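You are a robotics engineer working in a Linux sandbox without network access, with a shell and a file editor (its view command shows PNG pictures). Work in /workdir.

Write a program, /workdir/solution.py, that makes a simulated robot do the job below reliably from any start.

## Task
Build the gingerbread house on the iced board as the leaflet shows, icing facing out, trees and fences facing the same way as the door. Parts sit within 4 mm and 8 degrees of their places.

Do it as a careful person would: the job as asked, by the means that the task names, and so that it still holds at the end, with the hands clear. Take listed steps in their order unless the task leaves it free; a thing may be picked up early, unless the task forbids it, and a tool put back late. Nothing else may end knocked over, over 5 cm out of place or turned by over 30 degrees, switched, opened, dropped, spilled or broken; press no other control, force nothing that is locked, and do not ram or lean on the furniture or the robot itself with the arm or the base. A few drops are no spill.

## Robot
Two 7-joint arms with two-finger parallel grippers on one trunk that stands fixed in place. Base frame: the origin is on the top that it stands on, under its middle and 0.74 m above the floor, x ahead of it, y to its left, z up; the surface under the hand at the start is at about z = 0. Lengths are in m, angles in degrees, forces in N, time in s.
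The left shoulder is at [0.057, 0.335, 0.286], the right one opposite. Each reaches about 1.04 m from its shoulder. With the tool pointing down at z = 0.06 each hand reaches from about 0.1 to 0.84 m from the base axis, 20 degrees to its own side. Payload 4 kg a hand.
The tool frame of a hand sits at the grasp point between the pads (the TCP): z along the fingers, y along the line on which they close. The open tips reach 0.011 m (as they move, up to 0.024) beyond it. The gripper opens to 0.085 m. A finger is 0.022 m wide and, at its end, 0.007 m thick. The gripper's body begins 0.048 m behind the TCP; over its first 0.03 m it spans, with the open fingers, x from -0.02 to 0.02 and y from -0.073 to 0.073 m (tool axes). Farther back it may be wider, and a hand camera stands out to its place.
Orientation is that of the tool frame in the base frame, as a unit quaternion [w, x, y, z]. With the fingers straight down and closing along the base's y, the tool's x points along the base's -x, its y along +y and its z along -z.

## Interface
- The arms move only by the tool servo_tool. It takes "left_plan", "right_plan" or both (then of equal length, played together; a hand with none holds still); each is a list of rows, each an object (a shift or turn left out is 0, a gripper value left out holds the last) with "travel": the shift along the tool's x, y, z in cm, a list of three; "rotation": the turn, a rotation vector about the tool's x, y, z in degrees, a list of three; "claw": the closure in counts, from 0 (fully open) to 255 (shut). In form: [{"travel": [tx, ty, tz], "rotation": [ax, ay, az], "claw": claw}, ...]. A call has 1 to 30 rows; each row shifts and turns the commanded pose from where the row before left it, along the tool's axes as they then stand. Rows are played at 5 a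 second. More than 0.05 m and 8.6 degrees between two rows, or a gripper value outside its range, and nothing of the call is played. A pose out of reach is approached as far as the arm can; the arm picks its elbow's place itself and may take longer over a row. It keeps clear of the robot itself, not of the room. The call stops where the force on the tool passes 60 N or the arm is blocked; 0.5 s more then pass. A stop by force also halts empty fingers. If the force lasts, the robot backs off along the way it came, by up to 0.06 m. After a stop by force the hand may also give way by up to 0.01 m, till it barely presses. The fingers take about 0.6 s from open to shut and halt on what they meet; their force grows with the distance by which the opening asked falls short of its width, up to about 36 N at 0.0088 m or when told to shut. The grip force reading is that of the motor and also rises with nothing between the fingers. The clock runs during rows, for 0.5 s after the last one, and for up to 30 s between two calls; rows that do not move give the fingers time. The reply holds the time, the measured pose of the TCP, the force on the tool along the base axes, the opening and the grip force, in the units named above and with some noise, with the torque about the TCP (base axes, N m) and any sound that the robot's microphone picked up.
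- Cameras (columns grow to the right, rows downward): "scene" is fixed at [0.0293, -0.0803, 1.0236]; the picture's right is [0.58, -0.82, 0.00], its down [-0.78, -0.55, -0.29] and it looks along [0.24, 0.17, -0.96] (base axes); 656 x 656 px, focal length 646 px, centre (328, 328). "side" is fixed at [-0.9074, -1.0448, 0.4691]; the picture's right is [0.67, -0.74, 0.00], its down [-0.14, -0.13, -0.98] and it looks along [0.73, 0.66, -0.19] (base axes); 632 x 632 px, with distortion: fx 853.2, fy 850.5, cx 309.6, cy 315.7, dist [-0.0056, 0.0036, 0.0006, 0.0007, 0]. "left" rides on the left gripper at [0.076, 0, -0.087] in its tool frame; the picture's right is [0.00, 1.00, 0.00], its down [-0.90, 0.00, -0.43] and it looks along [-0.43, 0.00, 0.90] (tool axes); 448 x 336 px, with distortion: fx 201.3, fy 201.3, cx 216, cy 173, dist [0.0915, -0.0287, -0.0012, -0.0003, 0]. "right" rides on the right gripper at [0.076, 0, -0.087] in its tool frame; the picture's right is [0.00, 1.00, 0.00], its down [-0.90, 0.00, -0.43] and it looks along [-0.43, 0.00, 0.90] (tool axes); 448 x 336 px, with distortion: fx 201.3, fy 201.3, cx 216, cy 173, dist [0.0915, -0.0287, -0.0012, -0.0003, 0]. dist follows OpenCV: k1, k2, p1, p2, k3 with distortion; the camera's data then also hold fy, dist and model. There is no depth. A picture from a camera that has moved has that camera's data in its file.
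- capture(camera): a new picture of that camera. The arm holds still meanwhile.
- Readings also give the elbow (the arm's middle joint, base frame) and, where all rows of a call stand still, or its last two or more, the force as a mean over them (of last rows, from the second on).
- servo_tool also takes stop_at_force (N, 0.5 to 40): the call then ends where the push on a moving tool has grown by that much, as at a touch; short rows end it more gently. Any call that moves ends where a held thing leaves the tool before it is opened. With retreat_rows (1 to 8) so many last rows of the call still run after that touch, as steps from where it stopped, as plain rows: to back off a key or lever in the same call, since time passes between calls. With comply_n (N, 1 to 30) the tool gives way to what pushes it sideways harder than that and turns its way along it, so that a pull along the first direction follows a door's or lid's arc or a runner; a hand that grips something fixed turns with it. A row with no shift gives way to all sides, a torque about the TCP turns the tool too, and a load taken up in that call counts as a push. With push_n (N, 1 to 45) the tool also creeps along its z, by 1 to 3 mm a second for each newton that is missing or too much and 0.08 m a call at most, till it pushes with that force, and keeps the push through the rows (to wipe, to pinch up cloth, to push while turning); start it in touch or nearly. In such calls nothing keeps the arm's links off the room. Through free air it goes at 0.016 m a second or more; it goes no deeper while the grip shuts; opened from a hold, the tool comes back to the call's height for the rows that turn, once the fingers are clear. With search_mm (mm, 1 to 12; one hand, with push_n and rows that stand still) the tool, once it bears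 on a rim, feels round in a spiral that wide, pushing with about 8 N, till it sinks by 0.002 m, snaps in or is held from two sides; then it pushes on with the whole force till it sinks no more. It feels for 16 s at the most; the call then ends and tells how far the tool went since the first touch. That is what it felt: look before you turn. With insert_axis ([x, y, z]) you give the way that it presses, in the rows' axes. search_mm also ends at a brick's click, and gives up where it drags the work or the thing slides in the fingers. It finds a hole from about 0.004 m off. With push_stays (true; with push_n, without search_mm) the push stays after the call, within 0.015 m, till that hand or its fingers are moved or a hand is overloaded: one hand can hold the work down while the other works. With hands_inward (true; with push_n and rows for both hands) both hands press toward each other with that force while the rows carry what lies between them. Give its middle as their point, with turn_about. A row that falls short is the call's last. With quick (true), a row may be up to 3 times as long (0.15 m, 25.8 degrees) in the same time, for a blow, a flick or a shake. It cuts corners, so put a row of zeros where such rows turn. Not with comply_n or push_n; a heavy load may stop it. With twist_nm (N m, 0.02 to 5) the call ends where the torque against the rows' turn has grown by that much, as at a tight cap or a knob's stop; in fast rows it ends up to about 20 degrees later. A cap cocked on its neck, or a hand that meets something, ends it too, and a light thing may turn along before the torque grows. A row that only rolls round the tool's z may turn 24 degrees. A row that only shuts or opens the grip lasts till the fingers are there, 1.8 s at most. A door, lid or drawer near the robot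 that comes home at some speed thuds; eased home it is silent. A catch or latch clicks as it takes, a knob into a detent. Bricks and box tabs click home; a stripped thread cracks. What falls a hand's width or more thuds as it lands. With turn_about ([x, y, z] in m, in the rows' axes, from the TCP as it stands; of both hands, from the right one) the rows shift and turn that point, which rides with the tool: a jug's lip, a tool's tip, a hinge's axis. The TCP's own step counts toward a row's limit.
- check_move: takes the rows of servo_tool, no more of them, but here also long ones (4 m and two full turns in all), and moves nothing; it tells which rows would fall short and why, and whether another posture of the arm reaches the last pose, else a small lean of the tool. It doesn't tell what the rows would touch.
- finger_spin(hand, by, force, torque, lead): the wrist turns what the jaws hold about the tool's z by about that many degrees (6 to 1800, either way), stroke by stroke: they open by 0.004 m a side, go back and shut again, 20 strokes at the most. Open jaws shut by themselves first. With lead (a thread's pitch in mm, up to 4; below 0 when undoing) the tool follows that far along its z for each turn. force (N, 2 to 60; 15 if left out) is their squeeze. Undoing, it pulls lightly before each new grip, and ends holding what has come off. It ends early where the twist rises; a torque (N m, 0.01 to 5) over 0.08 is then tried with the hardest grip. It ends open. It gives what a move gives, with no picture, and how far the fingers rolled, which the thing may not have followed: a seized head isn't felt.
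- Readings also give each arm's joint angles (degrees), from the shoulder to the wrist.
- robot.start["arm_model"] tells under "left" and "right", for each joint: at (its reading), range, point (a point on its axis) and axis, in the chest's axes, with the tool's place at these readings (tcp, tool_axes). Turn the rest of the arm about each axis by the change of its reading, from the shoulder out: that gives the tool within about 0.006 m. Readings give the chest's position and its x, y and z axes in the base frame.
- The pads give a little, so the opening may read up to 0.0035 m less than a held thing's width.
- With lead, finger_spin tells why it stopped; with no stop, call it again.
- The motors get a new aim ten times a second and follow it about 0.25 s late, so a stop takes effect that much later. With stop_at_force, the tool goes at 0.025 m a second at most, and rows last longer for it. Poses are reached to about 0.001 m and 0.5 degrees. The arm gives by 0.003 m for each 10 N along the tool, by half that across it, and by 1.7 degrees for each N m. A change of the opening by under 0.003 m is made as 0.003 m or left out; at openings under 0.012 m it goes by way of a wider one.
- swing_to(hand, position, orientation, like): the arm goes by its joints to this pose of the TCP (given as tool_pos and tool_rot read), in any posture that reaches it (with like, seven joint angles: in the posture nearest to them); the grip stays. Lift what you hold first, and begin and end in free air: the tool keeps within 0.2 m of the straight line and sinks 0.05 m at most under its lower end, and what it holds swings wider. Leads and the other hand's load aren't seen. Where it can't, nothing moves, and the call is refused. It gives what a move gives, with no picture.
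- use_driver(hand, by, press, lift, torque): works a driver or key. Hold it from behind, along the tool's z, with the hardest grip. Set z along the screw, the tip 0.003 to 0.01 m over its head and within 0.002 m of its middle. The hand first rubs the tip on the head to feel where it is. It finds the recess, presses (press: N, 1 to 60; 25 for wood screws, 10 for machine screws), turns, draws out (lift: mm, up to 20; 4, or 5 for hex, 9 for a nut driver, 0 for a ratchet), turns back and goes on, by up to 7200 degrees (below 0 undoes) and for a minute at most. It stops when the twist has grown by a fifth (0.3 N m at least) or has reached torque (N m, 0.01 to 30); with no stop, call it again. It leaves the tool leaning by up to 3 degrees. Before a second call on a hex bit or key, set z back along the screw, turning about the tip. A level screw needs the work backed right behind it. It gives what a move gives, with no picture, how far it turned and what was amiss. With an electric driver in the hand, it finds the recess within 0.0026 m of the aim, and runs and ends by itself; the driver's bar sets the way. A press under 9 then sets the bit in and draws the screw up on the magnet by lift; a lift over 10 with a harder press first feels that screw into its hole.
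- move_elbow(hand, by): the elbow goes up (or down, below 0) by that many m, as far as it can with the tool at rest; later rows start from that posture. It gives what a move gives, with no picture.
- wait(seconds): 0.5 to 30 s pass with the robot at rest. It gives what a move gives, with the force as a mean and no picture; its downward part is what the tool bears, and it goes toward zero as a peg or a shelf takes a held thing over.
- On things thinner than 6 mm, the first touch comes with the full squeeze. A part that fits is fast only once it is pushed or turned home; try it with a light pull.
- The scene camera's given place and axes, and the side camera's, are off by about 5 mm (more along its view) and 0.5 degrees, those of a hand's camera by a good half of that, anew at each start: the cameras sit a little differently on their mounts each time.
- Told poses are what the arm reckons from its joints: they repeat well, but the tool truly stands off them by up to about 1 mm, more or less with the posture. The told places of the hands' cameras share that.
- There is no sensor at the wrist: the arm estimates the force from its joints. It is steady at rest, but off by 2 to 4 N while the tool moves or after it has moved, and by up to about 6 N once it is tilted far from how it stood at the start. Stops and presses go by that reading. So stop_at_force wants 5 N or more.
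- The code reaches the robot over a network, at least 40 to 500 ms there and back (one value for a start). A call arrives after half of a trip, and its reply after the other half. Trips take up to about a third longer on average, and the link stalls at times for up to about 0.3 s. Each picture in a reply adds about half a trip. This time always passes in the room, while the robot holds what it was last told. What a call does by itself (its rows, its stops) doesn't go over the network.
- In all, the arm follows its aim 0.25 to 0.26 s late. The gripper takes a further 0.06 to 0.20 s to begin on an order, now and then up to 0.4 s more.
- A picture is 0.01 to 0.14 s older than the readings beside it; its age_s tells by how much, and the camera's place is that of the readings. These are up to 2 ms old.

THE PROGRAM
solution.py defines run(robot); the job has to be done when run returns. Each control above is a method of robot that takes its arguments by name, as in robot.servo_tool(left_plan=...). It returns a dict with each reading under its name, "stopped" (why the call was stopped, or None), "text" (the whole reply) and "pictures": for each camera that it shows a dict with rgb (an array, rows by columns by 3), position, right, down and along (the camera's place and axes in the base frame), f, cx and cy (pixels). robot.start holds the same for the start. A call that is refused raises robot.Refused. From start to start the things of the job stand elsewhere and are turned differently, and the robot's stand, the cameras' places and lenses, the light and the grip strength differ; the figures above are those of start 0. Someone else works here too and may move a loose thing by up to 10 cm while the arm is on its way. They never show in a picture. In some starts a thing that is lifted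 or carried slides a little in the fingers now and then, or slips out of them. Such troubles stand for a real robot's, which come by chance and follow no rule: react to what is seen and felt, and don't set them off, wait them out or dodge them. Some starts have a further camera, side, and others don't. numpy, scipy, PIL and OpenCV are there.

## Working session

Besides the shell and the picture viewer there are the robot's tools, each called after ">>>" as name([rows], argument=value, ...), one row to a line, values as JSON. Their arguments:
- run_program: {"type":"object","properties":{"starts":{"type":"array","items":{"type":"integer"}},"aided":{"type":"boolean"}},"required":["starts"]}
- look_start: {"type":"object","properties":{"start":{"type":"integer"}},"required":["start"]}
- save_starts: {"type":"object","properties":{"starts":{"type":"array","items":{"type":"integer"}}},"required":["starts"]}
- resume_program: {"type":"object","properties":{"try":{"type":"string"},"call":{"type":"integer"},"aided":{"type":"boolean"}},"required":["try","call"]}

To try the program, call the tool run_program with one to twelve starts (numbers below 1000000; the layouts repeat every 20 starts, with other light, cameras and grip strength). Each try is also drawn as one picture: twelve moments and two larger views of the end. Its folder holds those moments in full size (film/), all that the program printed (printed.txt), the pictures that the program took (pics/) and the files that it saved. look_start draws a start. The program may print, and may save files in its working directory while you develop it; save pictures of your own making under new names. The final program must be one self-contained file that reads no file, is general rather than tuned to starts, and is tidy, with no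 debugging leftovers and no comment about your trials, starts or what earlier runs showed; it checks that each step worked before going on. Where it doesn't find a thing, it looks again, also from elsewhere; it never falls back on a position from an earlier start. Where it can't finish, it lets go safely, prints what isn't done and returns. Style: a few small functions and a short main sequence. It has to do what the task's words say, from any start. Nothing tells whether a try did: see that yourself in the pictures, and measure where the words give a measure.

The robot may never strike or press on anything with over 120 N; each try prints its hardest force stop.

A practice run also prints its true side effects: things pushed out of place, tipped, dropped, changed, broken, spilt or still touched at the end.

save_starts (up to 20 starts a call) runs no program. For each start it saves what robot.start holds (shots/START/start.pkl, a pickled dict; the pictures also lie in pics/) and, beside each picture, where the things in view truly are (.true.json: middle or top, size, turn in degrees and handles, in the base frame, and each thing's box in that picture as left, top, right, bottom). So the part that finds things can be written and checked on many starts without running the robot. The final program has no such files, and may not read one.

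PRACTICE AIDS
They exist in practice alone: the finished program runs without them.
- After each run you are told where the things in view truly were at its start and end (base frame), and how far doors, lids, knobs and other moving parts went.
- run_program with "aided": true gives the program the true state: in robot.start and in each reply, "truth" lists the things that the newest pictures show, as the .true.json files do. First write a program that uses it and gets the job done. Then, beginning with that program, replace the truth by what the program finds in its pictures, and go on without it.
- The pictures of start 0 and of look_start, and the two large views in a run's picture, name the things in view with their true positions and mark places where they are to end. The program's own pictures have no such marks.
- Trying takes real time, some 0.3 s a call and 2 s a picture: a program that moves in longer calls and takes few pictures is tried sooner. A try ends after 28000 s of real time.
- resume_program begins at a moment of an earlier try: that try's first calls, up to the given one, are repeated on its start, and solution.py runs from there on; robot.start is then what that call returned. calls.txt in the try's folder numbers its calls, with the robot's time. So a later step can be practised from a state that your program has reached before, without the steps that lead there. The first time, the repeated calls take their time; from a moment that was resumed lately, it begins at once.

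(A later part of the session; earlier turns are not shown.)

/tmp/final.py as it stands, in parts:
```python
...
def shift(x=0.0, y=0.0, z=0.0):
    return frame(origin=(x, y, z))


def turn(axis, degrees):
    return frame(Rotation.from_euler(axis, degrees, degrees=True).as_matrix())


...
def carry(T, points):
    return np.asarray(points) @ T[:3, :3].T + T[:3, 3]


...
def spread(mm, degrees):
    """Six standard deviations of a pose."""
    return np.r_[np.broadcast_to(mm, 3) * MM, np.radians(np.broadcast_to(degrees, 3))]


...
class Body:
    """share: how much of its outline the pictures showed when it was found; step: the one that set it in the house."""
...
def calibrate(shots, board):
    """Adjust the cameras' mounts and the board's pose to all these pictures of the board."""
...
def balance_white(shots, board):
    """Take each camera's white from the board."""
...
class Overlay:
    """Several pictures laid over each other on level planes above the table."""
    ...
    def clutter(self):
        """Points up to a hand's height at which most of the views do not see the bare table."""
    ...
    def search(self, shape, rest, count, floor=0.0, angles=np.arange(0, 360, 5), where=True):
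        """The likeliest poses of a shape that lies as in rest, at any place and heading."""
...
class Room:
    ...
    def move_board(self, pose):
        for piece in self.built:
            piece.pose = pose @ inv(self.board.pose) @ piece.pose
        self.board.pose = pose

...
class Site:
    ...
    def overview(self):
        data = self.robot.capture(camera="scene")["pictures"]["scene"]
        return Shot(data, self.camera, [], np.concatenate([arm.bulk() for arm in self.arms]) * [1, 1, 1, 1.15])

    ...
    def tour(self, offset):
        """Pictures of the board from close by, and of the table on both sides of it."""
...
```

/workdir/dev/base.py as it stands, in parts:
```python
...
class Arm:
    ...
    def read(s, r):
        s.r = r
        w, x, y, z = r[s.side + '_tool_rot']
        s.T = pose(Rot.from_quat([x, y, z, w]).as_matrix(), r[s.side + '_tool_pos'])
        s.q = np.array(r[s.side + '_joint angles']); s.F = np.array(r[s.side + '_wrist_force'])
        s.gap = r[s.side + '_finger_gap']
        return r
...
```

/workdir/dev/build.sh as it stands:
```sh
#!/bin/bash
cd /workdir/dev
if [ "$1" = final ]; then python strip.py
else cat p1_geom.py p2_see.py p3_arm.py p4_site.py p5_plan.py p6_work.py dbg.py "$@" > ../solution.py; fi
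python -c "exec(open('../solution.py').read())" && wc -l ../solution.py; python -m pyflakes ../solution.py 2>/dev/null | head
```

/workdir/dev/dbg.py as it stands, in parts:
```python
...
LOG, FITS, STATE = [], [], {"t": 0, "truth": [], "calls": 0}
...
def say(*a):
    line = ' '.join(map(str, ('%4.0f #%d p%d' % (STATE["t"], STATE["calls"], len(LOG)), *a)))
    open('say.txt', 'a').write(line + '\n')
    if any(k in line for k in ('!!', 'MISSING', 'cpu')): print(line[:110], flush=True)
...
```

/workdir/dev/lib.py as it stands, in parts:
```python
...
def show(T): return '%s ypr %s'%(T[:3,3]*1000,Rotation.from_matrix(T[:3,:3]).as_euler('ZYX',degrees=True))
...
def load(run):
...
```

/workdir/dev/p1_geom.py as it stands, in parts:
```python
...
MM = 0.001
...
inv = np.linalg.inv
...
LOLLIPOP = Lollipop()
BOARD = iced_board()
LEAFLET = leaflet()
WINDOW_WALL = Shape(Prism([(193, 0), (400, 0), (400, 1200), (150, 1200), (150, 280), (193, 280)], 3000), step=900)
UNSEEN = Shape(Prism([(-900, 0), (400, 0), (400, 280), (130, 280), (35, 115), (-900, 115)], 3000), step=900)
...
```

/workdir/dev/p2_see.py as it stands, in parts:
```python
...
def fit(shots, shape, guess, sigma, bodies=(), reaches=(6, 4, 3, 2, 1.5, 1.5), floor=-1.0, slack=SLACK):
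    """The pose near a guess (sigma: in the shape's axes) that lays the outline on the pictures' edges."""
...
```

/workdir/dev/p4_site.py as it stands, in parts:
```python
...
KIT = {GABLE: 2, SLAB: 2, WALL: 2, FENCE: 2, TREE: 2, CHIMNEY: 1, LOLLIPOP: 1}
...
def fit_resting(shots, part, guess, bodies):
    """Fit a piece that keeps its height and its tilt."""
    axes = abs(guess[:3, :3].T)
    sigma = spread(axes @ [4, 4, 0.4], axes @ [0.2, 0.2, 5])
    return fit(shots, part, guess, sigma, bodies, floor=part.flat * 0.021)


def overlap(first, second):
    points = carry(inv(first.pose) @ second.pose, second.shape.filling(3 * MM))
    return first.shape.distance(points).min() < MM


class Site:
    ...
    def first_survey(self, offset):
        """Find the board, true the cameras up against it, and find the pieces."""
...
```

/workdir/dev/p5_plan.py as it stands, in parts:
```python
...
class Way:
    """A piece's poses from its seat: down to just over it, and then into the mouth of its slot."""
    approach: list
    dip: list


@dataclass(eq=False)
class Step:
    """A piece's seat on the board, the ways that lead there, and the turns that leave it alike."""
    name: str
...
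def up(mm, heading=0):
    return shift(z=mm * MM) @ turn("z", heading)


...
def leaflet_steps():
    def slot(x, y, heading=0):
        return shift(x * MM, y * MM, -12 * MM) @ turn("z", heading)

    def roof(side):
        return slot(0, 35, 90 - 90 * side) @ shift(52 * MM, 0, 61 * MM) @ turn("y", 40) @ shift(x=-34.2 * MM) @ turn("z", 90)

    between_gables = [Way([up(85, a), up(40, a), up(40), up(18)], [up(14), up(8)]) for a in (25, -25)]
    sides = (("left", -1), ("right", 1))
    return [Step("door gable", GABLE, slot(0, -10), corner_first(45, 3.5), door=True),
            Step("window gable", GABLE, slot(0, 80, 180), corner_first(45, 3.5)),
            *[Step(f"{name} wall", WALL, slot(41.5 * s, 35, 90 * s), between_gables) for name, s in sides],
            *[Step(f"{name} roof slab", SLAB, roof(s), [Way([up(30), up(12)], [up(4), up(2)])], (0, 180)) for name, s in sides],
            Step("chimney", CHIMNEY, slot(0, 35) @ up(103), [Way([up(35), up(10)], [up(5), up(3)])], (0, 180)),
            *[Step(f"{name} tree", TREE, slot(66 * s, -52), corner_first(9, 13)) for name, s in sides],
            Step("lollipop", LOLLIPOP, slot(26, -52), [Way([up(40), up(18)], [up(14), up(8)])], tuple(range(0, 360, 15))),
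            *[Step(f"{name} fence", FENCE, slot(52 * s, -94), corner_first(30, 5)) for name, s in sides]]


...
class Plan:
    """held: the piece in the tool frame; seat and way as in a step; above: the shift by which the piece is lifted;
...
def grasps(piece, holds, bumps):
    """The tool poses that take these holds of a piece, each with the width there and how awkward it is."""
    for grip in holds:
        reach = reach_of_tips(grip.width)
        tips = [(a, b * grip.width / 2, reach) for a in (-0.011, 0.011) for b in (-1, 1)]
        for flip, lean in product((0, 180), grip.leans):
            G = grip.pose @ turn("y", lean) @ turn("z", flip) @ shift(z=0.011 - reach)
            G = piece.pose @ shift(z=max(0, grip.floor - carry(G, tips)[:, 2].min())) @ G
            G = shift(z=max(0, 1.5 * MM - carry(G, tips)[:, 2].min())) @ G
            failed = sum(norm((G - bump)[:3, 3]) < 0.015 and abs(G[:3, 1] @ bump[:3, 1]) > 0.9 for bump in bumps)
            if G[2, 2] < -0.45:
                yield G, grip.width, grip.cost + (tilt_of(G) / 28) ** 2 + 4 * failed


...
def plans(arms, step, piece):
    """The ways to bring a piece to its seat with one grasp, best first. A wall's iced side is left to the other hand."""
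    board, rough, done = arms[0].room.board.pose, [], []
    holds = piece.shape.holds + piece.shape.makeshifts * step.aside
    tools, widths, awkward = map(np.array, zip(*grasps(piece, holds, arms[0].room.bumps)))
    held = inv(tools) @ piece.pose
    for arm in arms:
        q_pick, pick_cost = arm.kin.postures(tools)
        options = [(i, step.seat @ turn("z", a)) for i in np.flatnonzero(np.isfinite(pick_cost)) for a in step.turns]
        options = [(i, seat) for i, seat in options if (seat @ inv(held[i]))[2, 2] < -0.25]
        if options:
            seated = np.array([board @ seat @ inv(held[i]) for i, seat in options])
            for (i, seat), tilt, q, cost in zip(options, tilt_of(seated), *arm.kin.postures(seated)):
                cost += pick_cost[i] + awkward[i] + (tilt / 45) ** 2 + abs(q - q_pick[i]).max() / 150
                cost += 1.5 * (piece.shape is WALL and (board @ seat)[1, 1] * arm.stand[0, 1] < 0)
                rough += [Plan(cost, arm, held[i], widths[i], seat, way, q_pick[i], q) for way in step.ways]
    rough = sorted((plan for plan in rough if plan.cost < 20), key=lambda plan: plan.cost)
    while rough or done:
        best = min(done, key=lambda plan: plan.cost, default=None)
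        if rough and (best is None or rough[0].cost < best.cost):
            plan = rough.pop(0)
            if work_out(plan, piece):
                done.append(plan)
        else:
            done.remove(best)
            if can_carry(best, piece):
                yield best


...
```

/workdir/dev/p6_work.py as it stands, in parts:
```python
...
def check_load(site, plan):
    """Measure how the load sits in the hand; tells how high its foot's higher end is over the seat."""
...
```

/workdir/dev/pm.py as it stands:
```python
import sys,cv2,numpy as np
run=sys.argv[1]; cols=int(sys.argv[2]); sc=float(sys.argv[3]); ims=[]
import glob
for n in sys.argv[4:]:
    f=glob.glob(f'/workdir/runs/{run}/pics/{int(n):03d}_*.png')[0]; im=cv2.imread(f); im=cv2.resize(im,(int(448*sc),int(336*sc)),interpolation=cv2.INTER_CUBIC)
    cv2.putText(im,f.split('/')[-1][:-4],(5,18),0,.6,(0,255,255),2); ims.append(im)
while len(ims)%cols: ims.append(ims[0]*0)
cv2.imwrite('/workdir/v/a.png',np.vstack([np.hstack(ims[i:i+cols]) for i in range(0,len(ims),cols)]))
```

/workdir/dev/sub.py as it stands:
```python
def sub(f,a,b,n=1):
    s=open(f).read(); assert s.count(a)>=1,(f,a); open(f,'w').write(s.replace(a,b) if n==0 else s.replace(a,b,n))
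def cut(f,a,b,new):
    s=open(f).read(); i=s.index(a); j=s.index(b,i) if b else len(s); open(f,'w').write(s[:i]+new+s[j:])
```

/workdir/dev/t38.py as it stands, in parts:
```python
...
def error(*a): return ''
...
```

```bash
cd /workdir/runs; for d in 029_start34 034_start52 034_start68 031_start37; do echo == $d; grep -B7 -A1 -m1 -E 'left the tool|slipped' $d/say.txt | cut -c1-200; done
```

```text
== 029_start34
 959 #515 p132   found lollipop [ 134.5 -154.     4.2] ypr [170.   82.   -4.7] 234/234 err [0.1 0.1 0.9] tilt 82
 973 #519 p133   refit lollipop [-0.1 -0.8 -0.1] ypr [ 0.   0.  -0.1] 66/66 err [0.3 0.8 1. ] tilt 82
 973 #519 p133   plan left cost 0.8 tilt 1 [56.4  0.  21.1] ypr [180. -82. 180.] [ 88.  40.   0.  98.  -0.  43. -82.] [ 79.  39.   0. 100.  -0.  41.  42.]
1024 #528 p134   refit lollipop [0.1 0.9 0.1] ypr [-0.   0.  -0.2] 65/66 err [-0.  -0.5  0.8] tilt 82
1026 #529 p134     [around] [ 0.4 -0.6  0.2] ypr [ 0.1 -0.1  0.1] F=[-0.2, -1.1, -0.1] gap=37.7 grip=0.0
1028 #530 p134     [shut] [ 0.2 -0.4  0.1] ypr [ 0.1 -0.1  0.1] F=[-1.0, -1.3, -0.1] gap=21.6 grip=28.4
1029 #531 p134     [lifted] [-0.1  0.2 -0.3] ypr [0.1 0.  0.1] F=[-1.4, -0.1, -0.5] gap=21.6 grip=28.6
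1031 #532 p134   !! left stopped in row 5 (left hand): the held thing left the tool; the commanded pose is now the measured one []
1031 #532 p134 TROUBLE the left arm was stopped: stopped in row 5 (left hand): the held thing left the tool; the commanded pose is now the measured one
== 034_start52
1158 #586 p149   found lollipop [ 99.7 -36.3   5.2] ypr [110.2  82.2   5.1] 228/234 err [-0.  -0.9  1.8] tilt 82
1176 #591 p150   refit lollipop [0.1 0.1 0.5] ypr [ 0.  -0.   1.4] 36/66 err [ 0.6 -0.2  1.8] tilt 82
1176 #591 p150   plan right cost 8.6 tilt 31 [ -8.5 -33.4  13.5] ypr [164.3 -59.  103.6] [ 44.  45. -28. 113.  -7.  46. 132.] [-10.  47. -25. 102.  -1.  57. 139.]
1213 #596 p151   refit lollipop [ 0.3 -0.4 -0.1] ypr [ 0.  -0.  -0.4] 53/66 err [ 0.5 -0.6  1.4] tilt 82
1216 #597 p151     [around] [1.1 0.5 0.2] ypr [0.2 0.2 0.2] F=[-2.4, 1.1, 1.6] gap=80.4 grip=0.0
1217 #598 p151     [shut] [1.  0.5 0. ] ypr [0.1 0.2 0.1] F=[-2.2, 1.0, 1.7] gap=67.5 grip=5.6
1219 #599 p151     [lifted] [0.5 0.6 0.1] ypr [0.2 0.2 0.2] F=[-3.8, -0.1, 0.7] gap=67.5 grip=5.1
1224 #601 p151   !! right stopped (right hand): the held thing left the tool; the commanded pose is now the measured one []
1224 #601 p151 TROUBLE the right arm was stopped: stopped (right hand): the held thing left the tool; the commanded pose is now the measured one
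== 034_start68
 915 #492 p119     [lifted] [ 0.3  0.2 -0.3] ypr [-0.2 -0.1 -0.2] F=[-0.9, -1.2, -0.1] gap=21.6 grip=21.7
 944 #506 p120   refit lollipop [-0.  -0.8 -0.9] ypr [-0.   0.  -0.3] 66/66 err [0.1 0.5 1.7] tilt 82
 944 #506 p120   plan left cost 5.0 tilt 22 [48.3  0.  43.8] ypr [-180.  -60. -180.] [ 82.  46.   6.  91.   6.  23. -24.] [ 97.  48.   6. 114.  88.  55.  21.]
 963 #514 p121   refit lollipop [ 0.1  0.2 -0.7] ypr [-0. -0.  0.] 66/66 err [-0.2 -0.   1.6] tilt 82
 966 #515 p121     [around] [-0.2 -0.3  0.2] ypr [-0.1 -0.3  0. ] F=[0.1, 0.5, 0.9] gap=37.9 grip=0.1
 968 #516 p121     [shut] [-0.2 -0.1 -0.3] ypr [-0.1 -0.2  0.1] F=[0.3, 0.3, 0.1] gap=21.6 grip=21.5
 969 #517 p121     [lifted] [ 0.   0.1 -0.2] ypr [-0.1 -0.1 -0. ] F=[-0.1, -0.4, -0.3] gap=21.6 grip=21.4
 972 #518 p121   !! left stopped in row 7 (left hand): the held thing left the tool; the commanded pose is now the measured one []
 972 #518 p121 TROUBLE the left arm was stopped: stopped in row 7 (left hand): the held thing left the tool; the commanded pose is now the measured one
== 031_start37
 170 #58 p20     [shut] [-0.  -0.2  0.5] ypr [ 0.2  0.1 -0. ] F=[2.1, 0.1, -0.2] gap=7.3 grip=0.9
 172 #59 p20     [lifted] [ 0.2 -0.   0.6] ypr [ 0.2  0.1 -0. ] F=[-1.1, -1.0, -2.7] gap=6.7 grip=1.3
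 184 #62 p20     [entry] [-0.6  0.3  0.6] ypr [-0.1 -0.2 -0.1] F=[-1.4, -1.5, -0.6] gap=6.7 grip=1.0
 199 #66 p20   watch doubt 0.47 [-0.23  0.01  0.06] [ 81.  24. -17. 124.  42.  71.  -0.]
 199 #68 p22   board [ 0.9 -0.9  0.1] ypr [ 0. -0.  0.] [('396/396', '[ 0.1 -0.   0.3] ypr [-0.  -0.1  0. ]'), ('256/260', '[-1.9  0.1  0.7] ypr [-0.  0. -0.]')]
 199 #68 p22   regard gable [ 0.4 -0.5  1.2] ypr [-0.   0.1 -0. ] 192/202 err [-0.5  0.8  0.4] tilt 3
 199 #68 p22     at [-1.6  1.  41.2] ypr [0.1 3.4 0.1] F [-1.4, -1.5, -0.6] grip 1.0
 201 #69 p22 TROUBLE the gable has slipped out
 314 #116 p37 board [359.2 -39.8  18.8] ypr [89.5 -0.   0. ] 3995/4430
```

```bash
cd /workdir/runs; python - <<'EOF'
import re,glob,numpy as np
for kind in ('roof slab','chimney'):
    rows=[]
    for f in sorted(glob.glob('0[34]*_start*/say.txt')):
        L=open(f).read().splitlines()
        for i,l in enumerate(L):
            if 'PLACED' in l and kind in l and 'regard' in L[i-1] and kind in L[i-1]:
                v=[float(x) for x in re.findall(r'-?\d+\.\d*',l.split('deg')[1])]
                rows.append(v[:6])
    r=np.array(rows); print(kind,len(r)); print(' mean',r.mean(0).round(2),'sd',r.std(0).round(2),'min',r.min(0),'max',r.max(0))
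EOF
grep -A22 'STEP left roof' 041_start56/say.txt | cut -c1-210
```

```text
roof slab 64
 mean [ 0.02 -0.13  0.07 -0.3  -0.01 -0.03] sd [0.56 1.07 0.32 0.21 0.34 0.45] min [-1.5 -2.  -0.7 -0.7 -0.6 -1.7] max [1.1 1.4 0.8 0.3 0.9 1.2]
chimney 32
 mean [ 0.01  0.15 -0.26  0.03  0.25  0.19] sd [0.52 0.6  0.68 0.53 0.81 1.42] min [-1.  -0.9 -2.1 -1.2 -1.  -2.5] max [1.  1.6 0.9 1.  2.1 2.1]
 429 #230 p66 STEP left roof slab
 455 #242 p69   board [ 0.6 -1.8 -0. ] ypr [ 0.1  0.  -0. ] [('255/255', '[-0.1  0.  -0.2] ypr [-0.  0. -0.]'), ('233/233', '[ 0.6 -0.7 -0.3] ypr [-0.  -0.1 -0.1]'), ('255/255', '[ 1.6 -0.3  0.4] ypr [-0.   0.1
 455 #242 p69   over gable [-0.5 -0.5  0.2] ypr [ 0.2  0.4 -0.1] 142/145 err [-0.8 -0.2  0.2] tilt 0
 455 #242 p69   over gable [ 0.1  1.3 -0.2] ypr [-0.2 -0.1  1.2] 200/216 err [-0.9  0.6  0.2] tilt 0
 455 #242 p69   over wall [ 0.  -0.4 -0.3] ypr [-0.1 -0.  -0. ] 70/70 err [-1.1 -0.7  0.8] tilt 0
 455 #242 p69   over wall [-0.  -0.1  0.2] ypr [0.4 0.  0.3] 67/67 err [-1.2  0.3  0.9] tilt 0
 470 #249 p70   refit roof slab [-1.2 -1.4  0.2] ypr [-0.2  0.  -0. ] 176/185 err [0.4 1.6 0.6] tilt 0
 470 #249 p70   PLACED left roof slab 278.0 mm 42.2 deg [ 212.8 -183.2   36.8] ypr [ 10.3   8.6 -39.3]
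 470 #249 p70   plan right cost 2.3 tilt 15 [ 3.9 -0.  20. ] ypr [  0.  15. 180.] [ 87.  41.  10. 101.  13.  33. 101.] [ 68.  55.  13.  68.  22.  85. 119.]
 490 #258 p71   refit roof slab [0.  0.1 0.2] ypr [ 0.2 -0.1 -0. ] 161/194 err [0.  0.7 0.7] tilt 0
 492 #259 p71     [around] [ 0.4 -0.1 -0.3] ypr [-0.1 -0.   0. ] F=[-0.5, 0.7, 0.1] gap=80.4 grip=0.0
 495 #262 p71     pinch 0.0006666666666666666 0.066 2.1
 497 #264 p71     pinch 0.0006666666666666666 0.066 0.2
 499 #266 p71     pinch 0.0006666666666666666 0.066 0.3
 501 #268 p71     pinch 0.0006666666666666666 0.066 0.0
 503 #270 p71     pinch 0.0006666666666666666 0.066 0.1
 505 #272 p71     pinch 0.0006666666666666666 0.066 0.1
 507 #274 p71     pinch 0.0006666666666666666 0.066 0.1
 509 #276 p71     pinch 0.0006666666666666666 0.066 0.0
 511 #278 p71     pinch 0.0006666666666666666 0.066 0.1
 512 #280 p71     pinch 0.0006666666666666666 0.066 0.0
 514 #282 p71     pinch 0.001 0.066 3.1
 514 #282 p71     [shut] [ 0.1  0.5 -0.1] ypr [-0.1 -0.   0. ] F=[-1.0, 0.4, 0.5] gap=66.0 grip=3.1
```

```bash
cd /workdir/runs/042_start87; ls pics | grep png | sed 's/.png//' | tr '\n' ' ' | cut -c1300-5000
```

```text
3_left 499_right 510_left 529_left 530_right 532_left 533_right 538_left 539_right 541_left 542_right 545_left 546_right 553_right 559_right 570_right 571_left 573_right 574_left 578_right 579_left 581_right 582_left 588_right 589_left 592_right 593_left 599_right 600_left 602_right 603_left 609_right 610_left 612_right 613_left 619_right 620_left 622_right 623_left 629_right 630_left 632_right 633_left 639_right 640_left 642_right 643_left 649_right 650_left 652_right 653_left 656_right 657_left 659_right 660_left 663_right 664_left 666_right 667_left 674_right 675_left 677_right 678_left 684_right 685_left 687_right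 688_left 694_right 695_left 697_right 698_left 704_right 705_left 707_right 708_left 714_right 715_left 717_right 718_left 721_right 722_left 724_right 725_left 731_right 732_left 734_right 735_left 741_right 742_left 744_right 745_left 751_right 752_left 755_right 756_left 762_right 763_left 765_right 766_left 772_right 773_left 775_right 776_left 782_right 783_left 785_right 786_left 792_right 793_left 795_right 796_left 802_right 803_left 805_right 806_left 812_right 813_left 815_right 816_left 822_right 823_left 825_right 826_left 832_right 833_left 836_right 837_left 840_right 841_left 843_right 844_left 848_right 849_left 851_right 852_left 858_right 859_left 861_right 862_left 868_right 869_left 871_right 872_left 878_right 879_left 896_left 898_left 900_left 902_left 904_left 906_left 908_left 913_right 917_right 920_right 922_right 924_right 927_right 929_right 931_scene 935_right 940_right 950_right 951_left 953_right 954_left 960_right 961_left 964_right 965_left 971_right 972_left 974_right 975_left 981_right 982_left 984_right 985_left 988_right 989_left 995_right 
```

```bash
cd /workdir/dev; python pm.py 042_start87 3 1.2 573 574 578 579 862 861 953 954 985
```

```text
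(no output)
```

View /workdir/v/a.png

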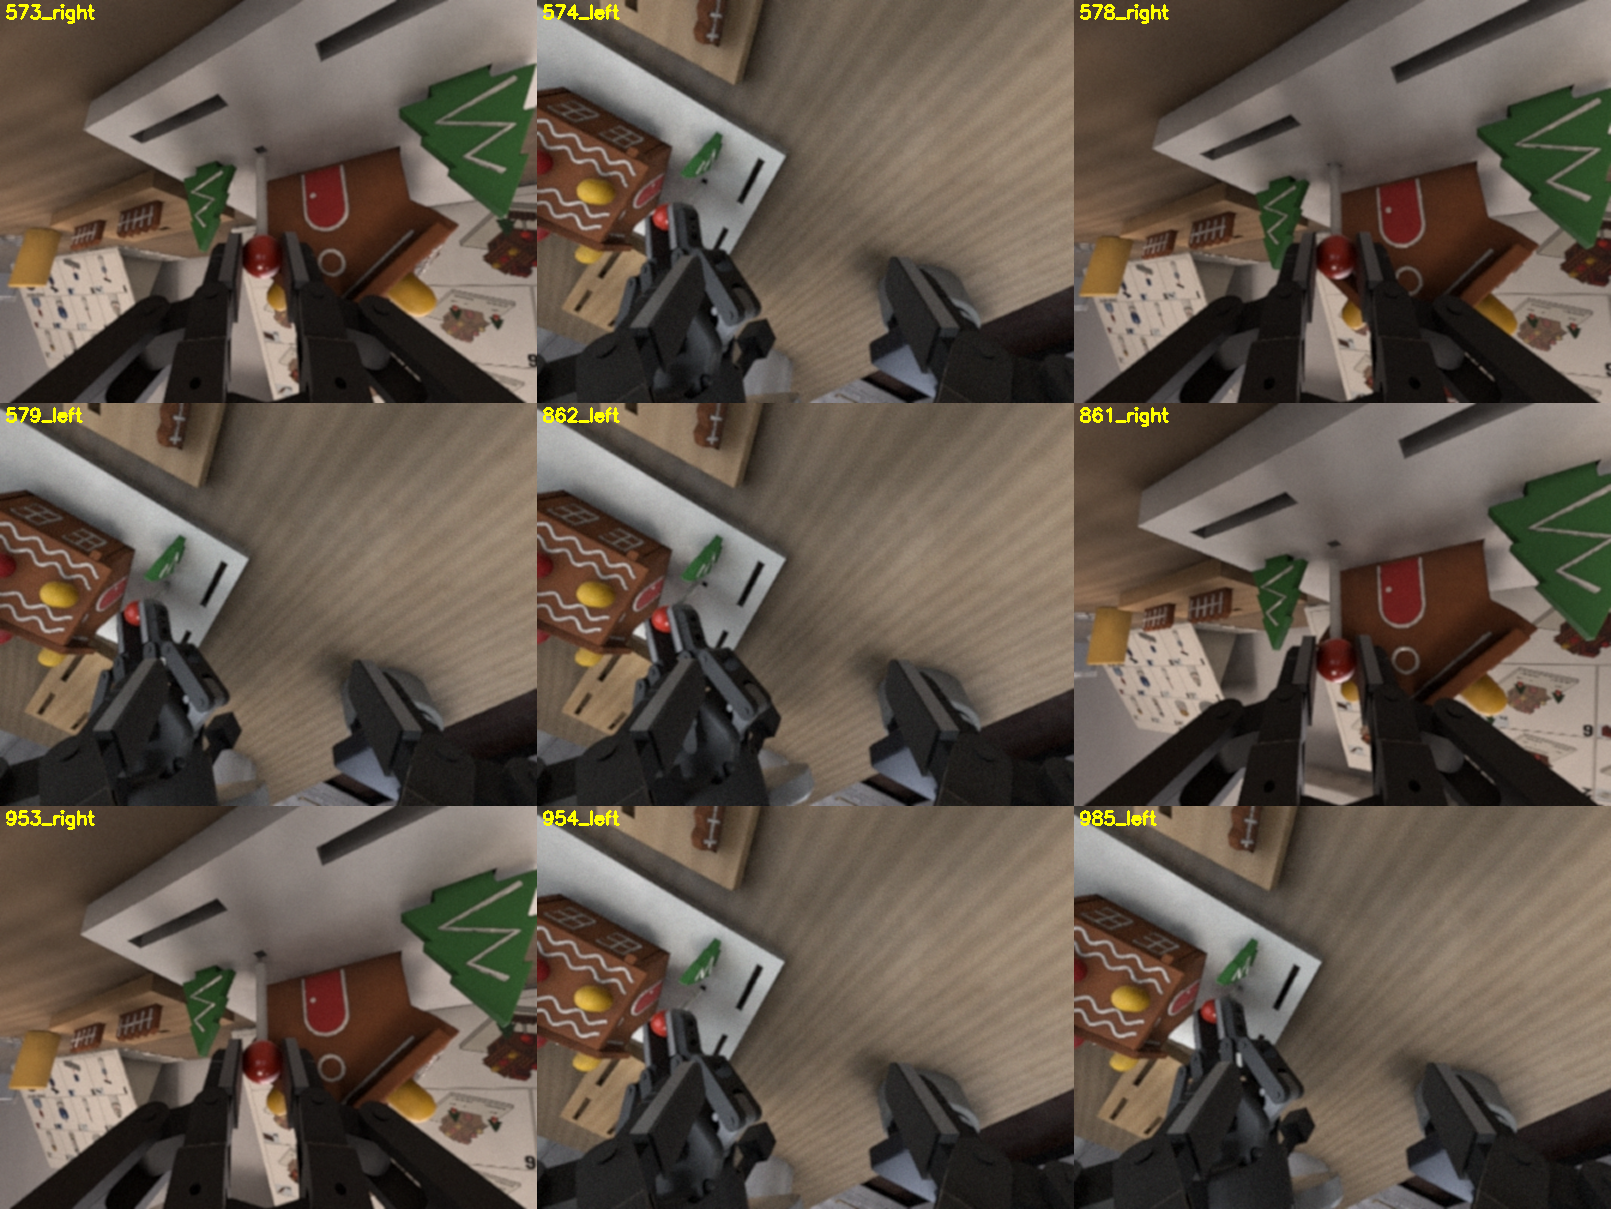

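```bash
cd /workdir/dev; mkdir -p old/042; cp p?_*.py old/042/; cat sub.py; sed -n 125,152p p4_site.py; sed -n 105,130p p6_work.py
```

```text
def sub(f,a,b,n=1):
    s=open(f).read(); assert s.count(a)>=1,(f,a); open(f,'w').write(s.replace(a,b) if n==0 else s.replace(a,b,n))
def cut(f,a,b,new):
    s=open(f).read(); i=s.index(a); j=s.index(b,i) if b else len(s); open(f,'w').write(s[:i]+new+s[j:])
        if found.share < 0.5:
            raise Trouble("the board is not to be seen")
        room.move_board(found.pose)
        self.take_stock(shots)

    def take_stock(self, shots):
        """Find the pieces that are still loose, and whatever else stands on the table."""
        room = self.room
        overlay, former, room.loose = Overlay(shots, room.fixed[:2] + room.built), room.loose, []
        for part, count in KIT.items():
            count -= sum(piece.shape is part for piece in room.built)
            if part is LOLLIPOP:
                overlay = Overlay(shots, room.fixed[:2] + room.pieces())
            guesses = overlay.search(part, part.rest, count + 5, part.flat * 0.02) if count else []
            guesses += [piece.pose for piece in former if piece.shape is part]
            fits = [fit_resting(shots, part, T, room.pieces()) for T in guesses]
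            for found in sorted(fits, key=lambda found: -found.share):
                piece = Body(part, found.pose, found.share)
                if count and found.share > 0.45 and not any(overlap(piece, other) for other in room.pieces()):
                    room.loose.append(piece)
                    count -= 1
                    say("  found", part.name, found, error(self, piece))  # DEV
            if count: say("  MISSING", part.name, [round(f.share, 2) for f in fits])  # DEV
        room.clutter = cKDTree(Overlay(shots, room.fixed[:2] + [room.board] + room.pieces()).clutter())

    def refit(self, piece, shot, trust):
        """Make sure that a loose piece is still in its place, and correct its pose by this picture as far as trusted."""
        found = fit_resting([shot], piece.shape, piece.pose, self.room.pieces(piece))
    return carry(offset, load.shape.skin[load.shape.skin[:, 2] < MM])[:, 2].max()


def seat_load(site, plan, aside):
    """One go at bringing the load from just over its seat right down into it; tells whether it got there."""
    arm, sunk = plan.arm, plan.arm.load.shape.sunk
    poised, *dip = [tool_for(plan, aside @ T) for T in plan.way.dip]
    arm.settle(poised)
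    state(arm, "poised")  # DEV
    ahead = shift(*(arm.aim - poised)[:3, 3])
    arm.glide(*[ahead @ T for T in dip], step=0.002, stop_at_force=7)
    state(arm, "in")  # DEV
    if sunk and check_load(site, plan) > sunk - 1.8 * MM:
        return False
    for _ in range(2):
        offset = inv(site.room.board.pose @ plan.seat) @ arm.tool @ arm.load.pose
        level = motion(twist_of(offset) * [0, 0, 0, 0, -arm.load.shape.flat, 0])
        goal = tool_for(plan, shift(z=0.2 * MM - offset[2, 3]) @ offset @ level)
        arm.glide(goal @ inv(arm.tool) @ arm.aim, step=0.003, stop_at_force=7)
        state(arm, "seated")  # DEV
        if not sunk or check_load(site, plan) < 2.2 * MM:
            return True
    return False


def put(site, plan):
```

```bash
cd /workdir/dev; cat > e21.py <<'EOF'
from sub import *
sub('p5_plan.py','''    approach: list
    dip: list
''','''    approach: list
    dip: list

    def turned(self, T):
        """The same way for a piece that is turned by T in its seat."""
        return Way(*[list(T.T @ np.array(poses) @ T) for poses in (self.approach, self.dip)])
''')
sub('p5_plan.py','''    sides = (("left", -1), ("right", 1))
''','''    uphill = shift(y=3 * MM)
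    down_to_hooks = [Way([uphill @ up(30), uphill @ up(12)], [uphill @ up(4), uphill @ up(1.5), up(1.5)])]
    sides = (("left", -1), ("right", 1))
''')
sub('p5_plan.py','[Way([up(30), up(12)], [up(4), up(2)])], (0, 180))','down_to_hooks, (0, 180))')
sub('p5_plan.py','''                rough += [Plan(cost, arm, held[i], widths[i], seat, way, q_pick[i], q) for way in step.ways]
''','''                ways = [way.turned(inv(step.seat) @ seat) for way in step.ways]
                rough += [Plan(cost, arm, held[i], widths[i], seat, way, q_pick[i], q) for way in ways]
''')
sub('p5_plan.py','''    for grip in holds:
        reach =''','''    ground = 0.018 if carry(piece.pose, piece.shape.skin)[:, 2].min() > 0.009 else 0.0
    for grip in holds:
        reach =''')
sub('p5_plan.py','max(0, 1.5 * MM - carry(G, tips)','max(0, ground + 1.5 * MM - carry(G, tips)')
sub('p6_work.py','if not sunk or check_load(site, plan) < 2.2 * MM:','if check_load(site, plan) < (2.2 if sunk else 3.2) * MM:')
cut('p4_site.py','    def take_stock','    def refit','''    def candidates(self, overlay, part, count, former):
        """Bodies that may be the loose pieces of a kind. Once work has begun, one may have fallen on the board or a rack."""
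        shots, pieces = overlay.shots, self.room.pieces()
        guesses = overlay.search(part, part.rest, count + 5, part.flat * 0.02) + [p.pose for p in former if p.shape is part]
        fits = [(fit_resting(shots, part, T, pieces), 1.0) for T in guesses]
        if self.surveyed and not part.flat:
            guesses = [T for z in (0.018, 0.009) for T in overlay.search(part, shift(z=z) @ part.rest, count + 7)]
            fits += [(fit(shots, part, T, spread(4, 8), pieces), 0.8) for T in guesses]
        return [Body(part, found.pose, trust * found.share) for found, trust in fits]

    def take_stock(self, shots):
        """Find the pieces that are still loose, and whatever else stands on the table."""
        room = self.room
        overlay, former, room.loose = Overlay(shots, room.fixed[:2] + room.built), room.loose, []
        for part, count in KIT.items():
            count -= sum(piece.shape is part for piece in room.built)
            if part is LOLLIPOP:
                overlay = Overlay(shots, room.fixed[:2] + room.pieces())
            found = self.candidates(overlay, part, count, former) if count else []
            for piece in sorted(found, key=lambda piece: -piece.share):
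                if count and piece.share > 0.45 and not any(overlap(piece, other) for other in room.pieces()):
                    room.loose.append(piece)
                    count -= 1
                    say("  found", part.name, show(piece.pose), "%.2f" % piece.share, error(self, piece))  # DEV
            if found: say("  MISSING" if count else "  shares", part.name, [round(f.share, 2) for f in found])  # DEV
        room.clutter = cKDTree(Overlay(shots, room.fixed[:2] + [room.board] + room.pieces()).clutter())

''')
EOF
python e21.py
cat > r.py <<'EOF'
def begin(site, steps):
    STATE["site"] = site
    site.first_survey(0.0)
    r = site.room
    r.built = [Body(s.part, r.board.pose @ s.seat, step=s) for s in steps[:5]]
    r.loose = [p for p in r.loose if not any(overlap(p, b) for b in r.built)]
    del steps[:5]
    del steps[2:]
def wrap0(robot, wrap=wrap):
    spy = wrap(robot)
    spy.start = {**pickle.load(open('/workdir/shots/10/start.pkl', 'rb')), **{k: v for k, v in spy.wait(seconds=0.5).items() if k != "pictures"}}
    return spy
wrap = wrap0
EOF
./build.sh r.py; sed -n 385,402p /workdir/runs/042_start90/calls.txt; tail -3 /workdir/runs/042_start90/calls.txt; python -c "
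import pickle; d=pickle.load(open('/workdir/shots/10/start.pkl','rb')); print(d['chest position'], d['arm_model']['left']['point'][:2], d['pictures']['left']['f'])"; cat /workdir/runs/042_start90/pics/000_left.json | head -c 600
```

```text
2025 ../solution.py
385 746.2 s servo_tool
386 748.5 s servo_tool
387 755.0 s swing_to
388 756.7 s servo_tool
389 761.6 s servo_tool
390 766.4 s swing_to
391 770.8 s swing_to
392 772.2 s servo_tool
393 772.4 s capture
394 772.6 s capture
395 774.3 s servo_tool
396 774.5 s capture
397 774.7 s capture
398 775.8 s servo_tool
399 776.6 s servo_tool
400 777.5 s servo_tool
401 778.5 s servo_tool
402 780.0 s servo_tool
618 1190.2 s capture
619 1194.4 s swing_to
620 1194.5 s capture
[0.0, -0.0, 0.2858] [[0.06, 0.33, -0.1283], [0.0593, 0.3353, 0.0]] 201.3
{"position": [0.3696, 0.1122, 0.4125], "right": [0.0004, 1.0, 0.0021], "down": [0.9031, -0.0012, 0.4294], "along": [0.4294, 0.0017, -0.9031], "f": 201.3, "cx": 216.0, "cy": 173.0, "fy": 201.3, "dist": [0.0915, -0.0287, -0.0012, -0.0003, 0], "model": "radial", "age_s": 0.068}
```

```bash
cd /workdir/dev; sed -i 's/list(T.T @ np.array(poses) @ T)/list(inv(T) @ np.array(poses) @ T)/' p5_plan.py; ./build.sh r.py
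```

```text
2025 ../solution.py
```

>>> resume_program(try="042_start90", call=620, aided=true)

```text
start 90: the program crashed; ended at 1204 s after 9 calls; force stops 0; side effects: none; picture: runs/045_start90/film.png
truly, at the start (base frame, m): iced board middle [0.404, 0.02, 0.009], turned -90.0 degrees; door gable middle [0.453, 0.205, 0.059], turned -91.0 degrees; window gable middle [0.456, 0.345, 0.059], turned -91.0 degrees; gingerbread wall middle [0.396, 0.347, 0.038], turned -91.0 degrees; biscuit tree middle [0.405, -0.136, 0.041], turned -104.0 degrees; biscuit fence middle [0.34, -0.148, 0.025], turned -104.0 degrees; gingerbread wall middle [0.393, 0.207, 0.038], turned -91.0 degrees; biscuit tree middle [0.386, -0.209, 0.041], turned -104.0 degrees; biscuit fence middle [0.315, -0.245, 0.025], turned -104.0 degrees; red lollipop middle [0.349, -0.359, 0.008], turned -11.0 degrees; roof slab middle [0.226, 0.352, 0.012], turned -136.0 degrees; roof slab middle [0.134, 0.179, 0.012], turned -106.0 degrees; biscuit chimney middle [0.475, -0.339, 0.019], turned 5.0 degrees; chilled dough log middle [0.415, -0.4, 0.04], turned -90.0 degrees; biscuit rack middle [0.357, -0.204, 0.009], turned -104.0 degrees; clear barrel middle [0.415, -0.49, 0.05], turned -90.0 degrees
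truly, at the end (base frame, m): iced board middle [0.404, 0.02, 0.009], turned -90.0 degrees; door gable middle [0.394, 0.019, 0.059], turned -90.0 degrees; window gable middle [0.484, 0.019, 0.059], turned 90.0 degrees; gingerbread wall middle [0.439, -0.021, 0.038], turned 0.0 degrees; biscuit tree middle [0.405, -0.136, 0.041], turned -104.0 degrees; biscuit fence middle [0.34, -0.148, 0.025], turned -104.0 degrees; gingerbread wall middle [0.439, 0.062, 0.038], turned -180.0 degrees; biscuit tree middle [0.386, -0.209, 0.041], turned -104.0 degrees; biscuit fence middle [0.315, -0.245, 0.025], turned -104.0 degrees; red lollipop middle [0.349, -0.359, 0.008], turned -11.0 degrees; roof slab middle [0.44, 0.054, 0.098], turned 90.0 degrees; roof slab middle [0.436, 0.121, 0.03], turned 88.0 degrees; biscuit chimney middle [0.475, -0.339, 0.019], turned 5.0 degrees; piston rod middle [0.275, -0.49, 0.05], turned -90.0 degrees; white piston middle [0.275, -0.73, 0.014], turned -90.0 degrees; press foot middle [0.365, -0.62, 0.013], turned -90.0 degrees
Traceback (most recent call last):
  File "solution.py", line 1911, in run
    begin(site, steps)  # DEV
    ~~~~~^^^^^^^^^^^^^
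  File "solution.py", line 2015, in begin
    site.first_survey(0.0)
    ~~~~~~~~~~~~~~~~~^^^^^
  File "solution.py", line 1231, in first_survey
    first, room = self.get_bearings(offset), self.room
                  ~~~~~~~~~~~~~~~~~^^^^^^^^
  File "solution.py", line 1204, in get_bearings
    raise Trouble("the board is not to be seen")
<run_path>.Trouble: the board is not to be seen
```

```bash
cd /workdir/dev; cat > r.py <<'EOF'
def begin(site, steps):
    STATE["site"] = site
    r = site.room
    B = shift(0.404, 0.02, 0.018) @ turn("z", -90)
    r.board = Body(BOARD, B)
    r.built = [Body(s.part, B @ s.seat, step=s) for s in steps[:5]]
    leaf = shift(0.629 - 0.0965, 0.02)
    r.fixed[1:] = Body(LEAFLET, leaf), Body(WINDOW_WALL, leaf); r.unseen = Body(UNSEEN, leaf)
    near, wide = site.tour(0.0)
    shots = [site.overview()] + near + wide
    for s in shots: s.hands = s.hands + r.built
    r.move_board(calibrate(shots, B)); balance_white(shots, r.board.pose)
    for s in shots: s.hands = s.hands[:-5]
    site.surveyed = site.up_to_date = True
    site.take_stock(shots)
    del steps[:5]
    del steps[2:]
def wrap0(robot, wrap=wrap):
    spy = wrap(robot)
    spy.start = {**pickle.load(open('/workdir/shots/10/start.pkl', 'rb')), **{k: v for k, v in spy.wait(seconds=0.5).items() if k != "pictures"}}
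    return spy
wrap = wrap0
EOF
./build.sh r.py
```

```text
2034 ../solution.py
```

>>> resume_program(try="042_start90", call=620, aided=true)

```text
start 90: the program ran to its end; ended at 1708 s after 260 calls; force stops 0; side effects: none; picture: runs/046_start90/film.png
truly, at the start (base frame, m): iced board middle [0.404, 0.02, 0.009], turned -90.0 degrees; door gable middle [0.453, 0.205, 0.059], turned -91.0 degrees; window gable middle [0.456, 0.345, 0.059], turned -91.0 degrees; gingerbread wall middle [0.396, 0.347, 0.038], turned -91.0 degrees; biscuit tree middle [0.405, -0.136, 0.041], turned -104.0 degrees; biscuit fence middle [0.34, -0.148, 0.025], turned -104.0 degrees; gingerbread wall middle [0.393, 0.207, 0.038], turned -91.0 degrees; biscuit tree middle [0.386, -0.209, 0.041], turned -104.0 degrees; biscuit fence middle [0.315, -0.245, 0.025], turned -104.0 degrees; red lollipop middle [0.349, -0.359, 0.008], turned -11.0 degrees; roof slab middle [0.226, 0.352, 0.012], turned -136.0 degrees; roof slab middle [0.134, 0.179, 0.012], turned -106.0 degrees; biscuit chimney middle [0.475, -0.339, 0.019], turned 5.0 degrees; chilled dough log middle [0.415, -0.4, 0.04], turned -90.0 degrees; biscuit rack middle [0.357, -0.204, 0.009], turned -104.0 degrees; clear barrel middle [0.415, -0.49, 0.05], turned -90.0 degrees
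truly, at the end (base frame, m): iced board middle [0.404, 0.02, 0.009], turned -90.0 degrees; door gable middle [0.394, 0.019, 0.059], turned -90.0 degrees; window gable middle [0.484, 0.019, 0.059], turned 90.0 degrees; gingerbread wall middle [0.439, -0.021, 0.038], turned 0.0 degrees; biscuit tree middle [0.405, -0.136, 0.041], turned -104.0 degrees; biscuit fence middle [0.34, -0.148, 0.025], turned -104.0 degrees; gingerbread wall middle [0.439, 0.062, 0.038], turned -180.0 degrees; biscuit tree middle [0.386, -0.209, 0.041], turned -104.0 degrees; biscuit fence middle [0.315, -0.245, 0.025], turned -104.0 degrees; red lollipop middle [0.349, -0.359, 0.008], turned -11.0 degrees; roof slab middle [0.44, 0.054, 0.098], turned 90.0 degrees; roof slab middle [0.436, 0.121, 0.03], turned 88.0 degrees; biscuit chimney middle [0.475, -0.339, 0.019], turned 5.0 degrees; piston rod middle [0.275, -0.49, 0.05], turned -90.0 degrees; white piston middle [0.275, -0.73, 0.014], turned -90.0 degrees; press foot middle [0.365, -0.62, 0.013], turned -90.0 degrees
1258 #42 p15   MISSING roof slab [np.float64(0.15), np.float64(0.1), np.float64(0.09), np.float64(0.13), np.fl
right roof slab: no right roof slab is to be found
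1344 #83 p30   MISSING roof slab [np.float64(0.15), np.float64(0.08), np.float64(0.13), np.float64(0.06), np.f
right roof slab: no right roof slab is to be found
1435 #125 p45   MISSING roof slab [np.float64(0.13), np.float64(0.07), np.float64(0.06), np.float64(0.07), np.
right roof slab: no right roof slab is to be found
1516 #166 p60   MISSING roof slab [np.float64(0.15), np.float64(0.1), np.float64(0.07), np.float64(0.12), np.f
right roof slab: no right roof slab is to be found
1620 #219 p75   MISSING roof slab [np.float64(0.15), np.float64(0.07), np.float64(0.1), np.float64(0.06), np.f
right roof slab: no right roof slab is to be found
1708 #260 p90   MISSING roof slab [np.float64(0.15), np.float64(0.07), np.float64(0.09), np.float64(0.06), np.
right roof slab: no right roof slab is to be found
1708 #260 p90 cpu 155
Not done: right roof slab, chimney
```

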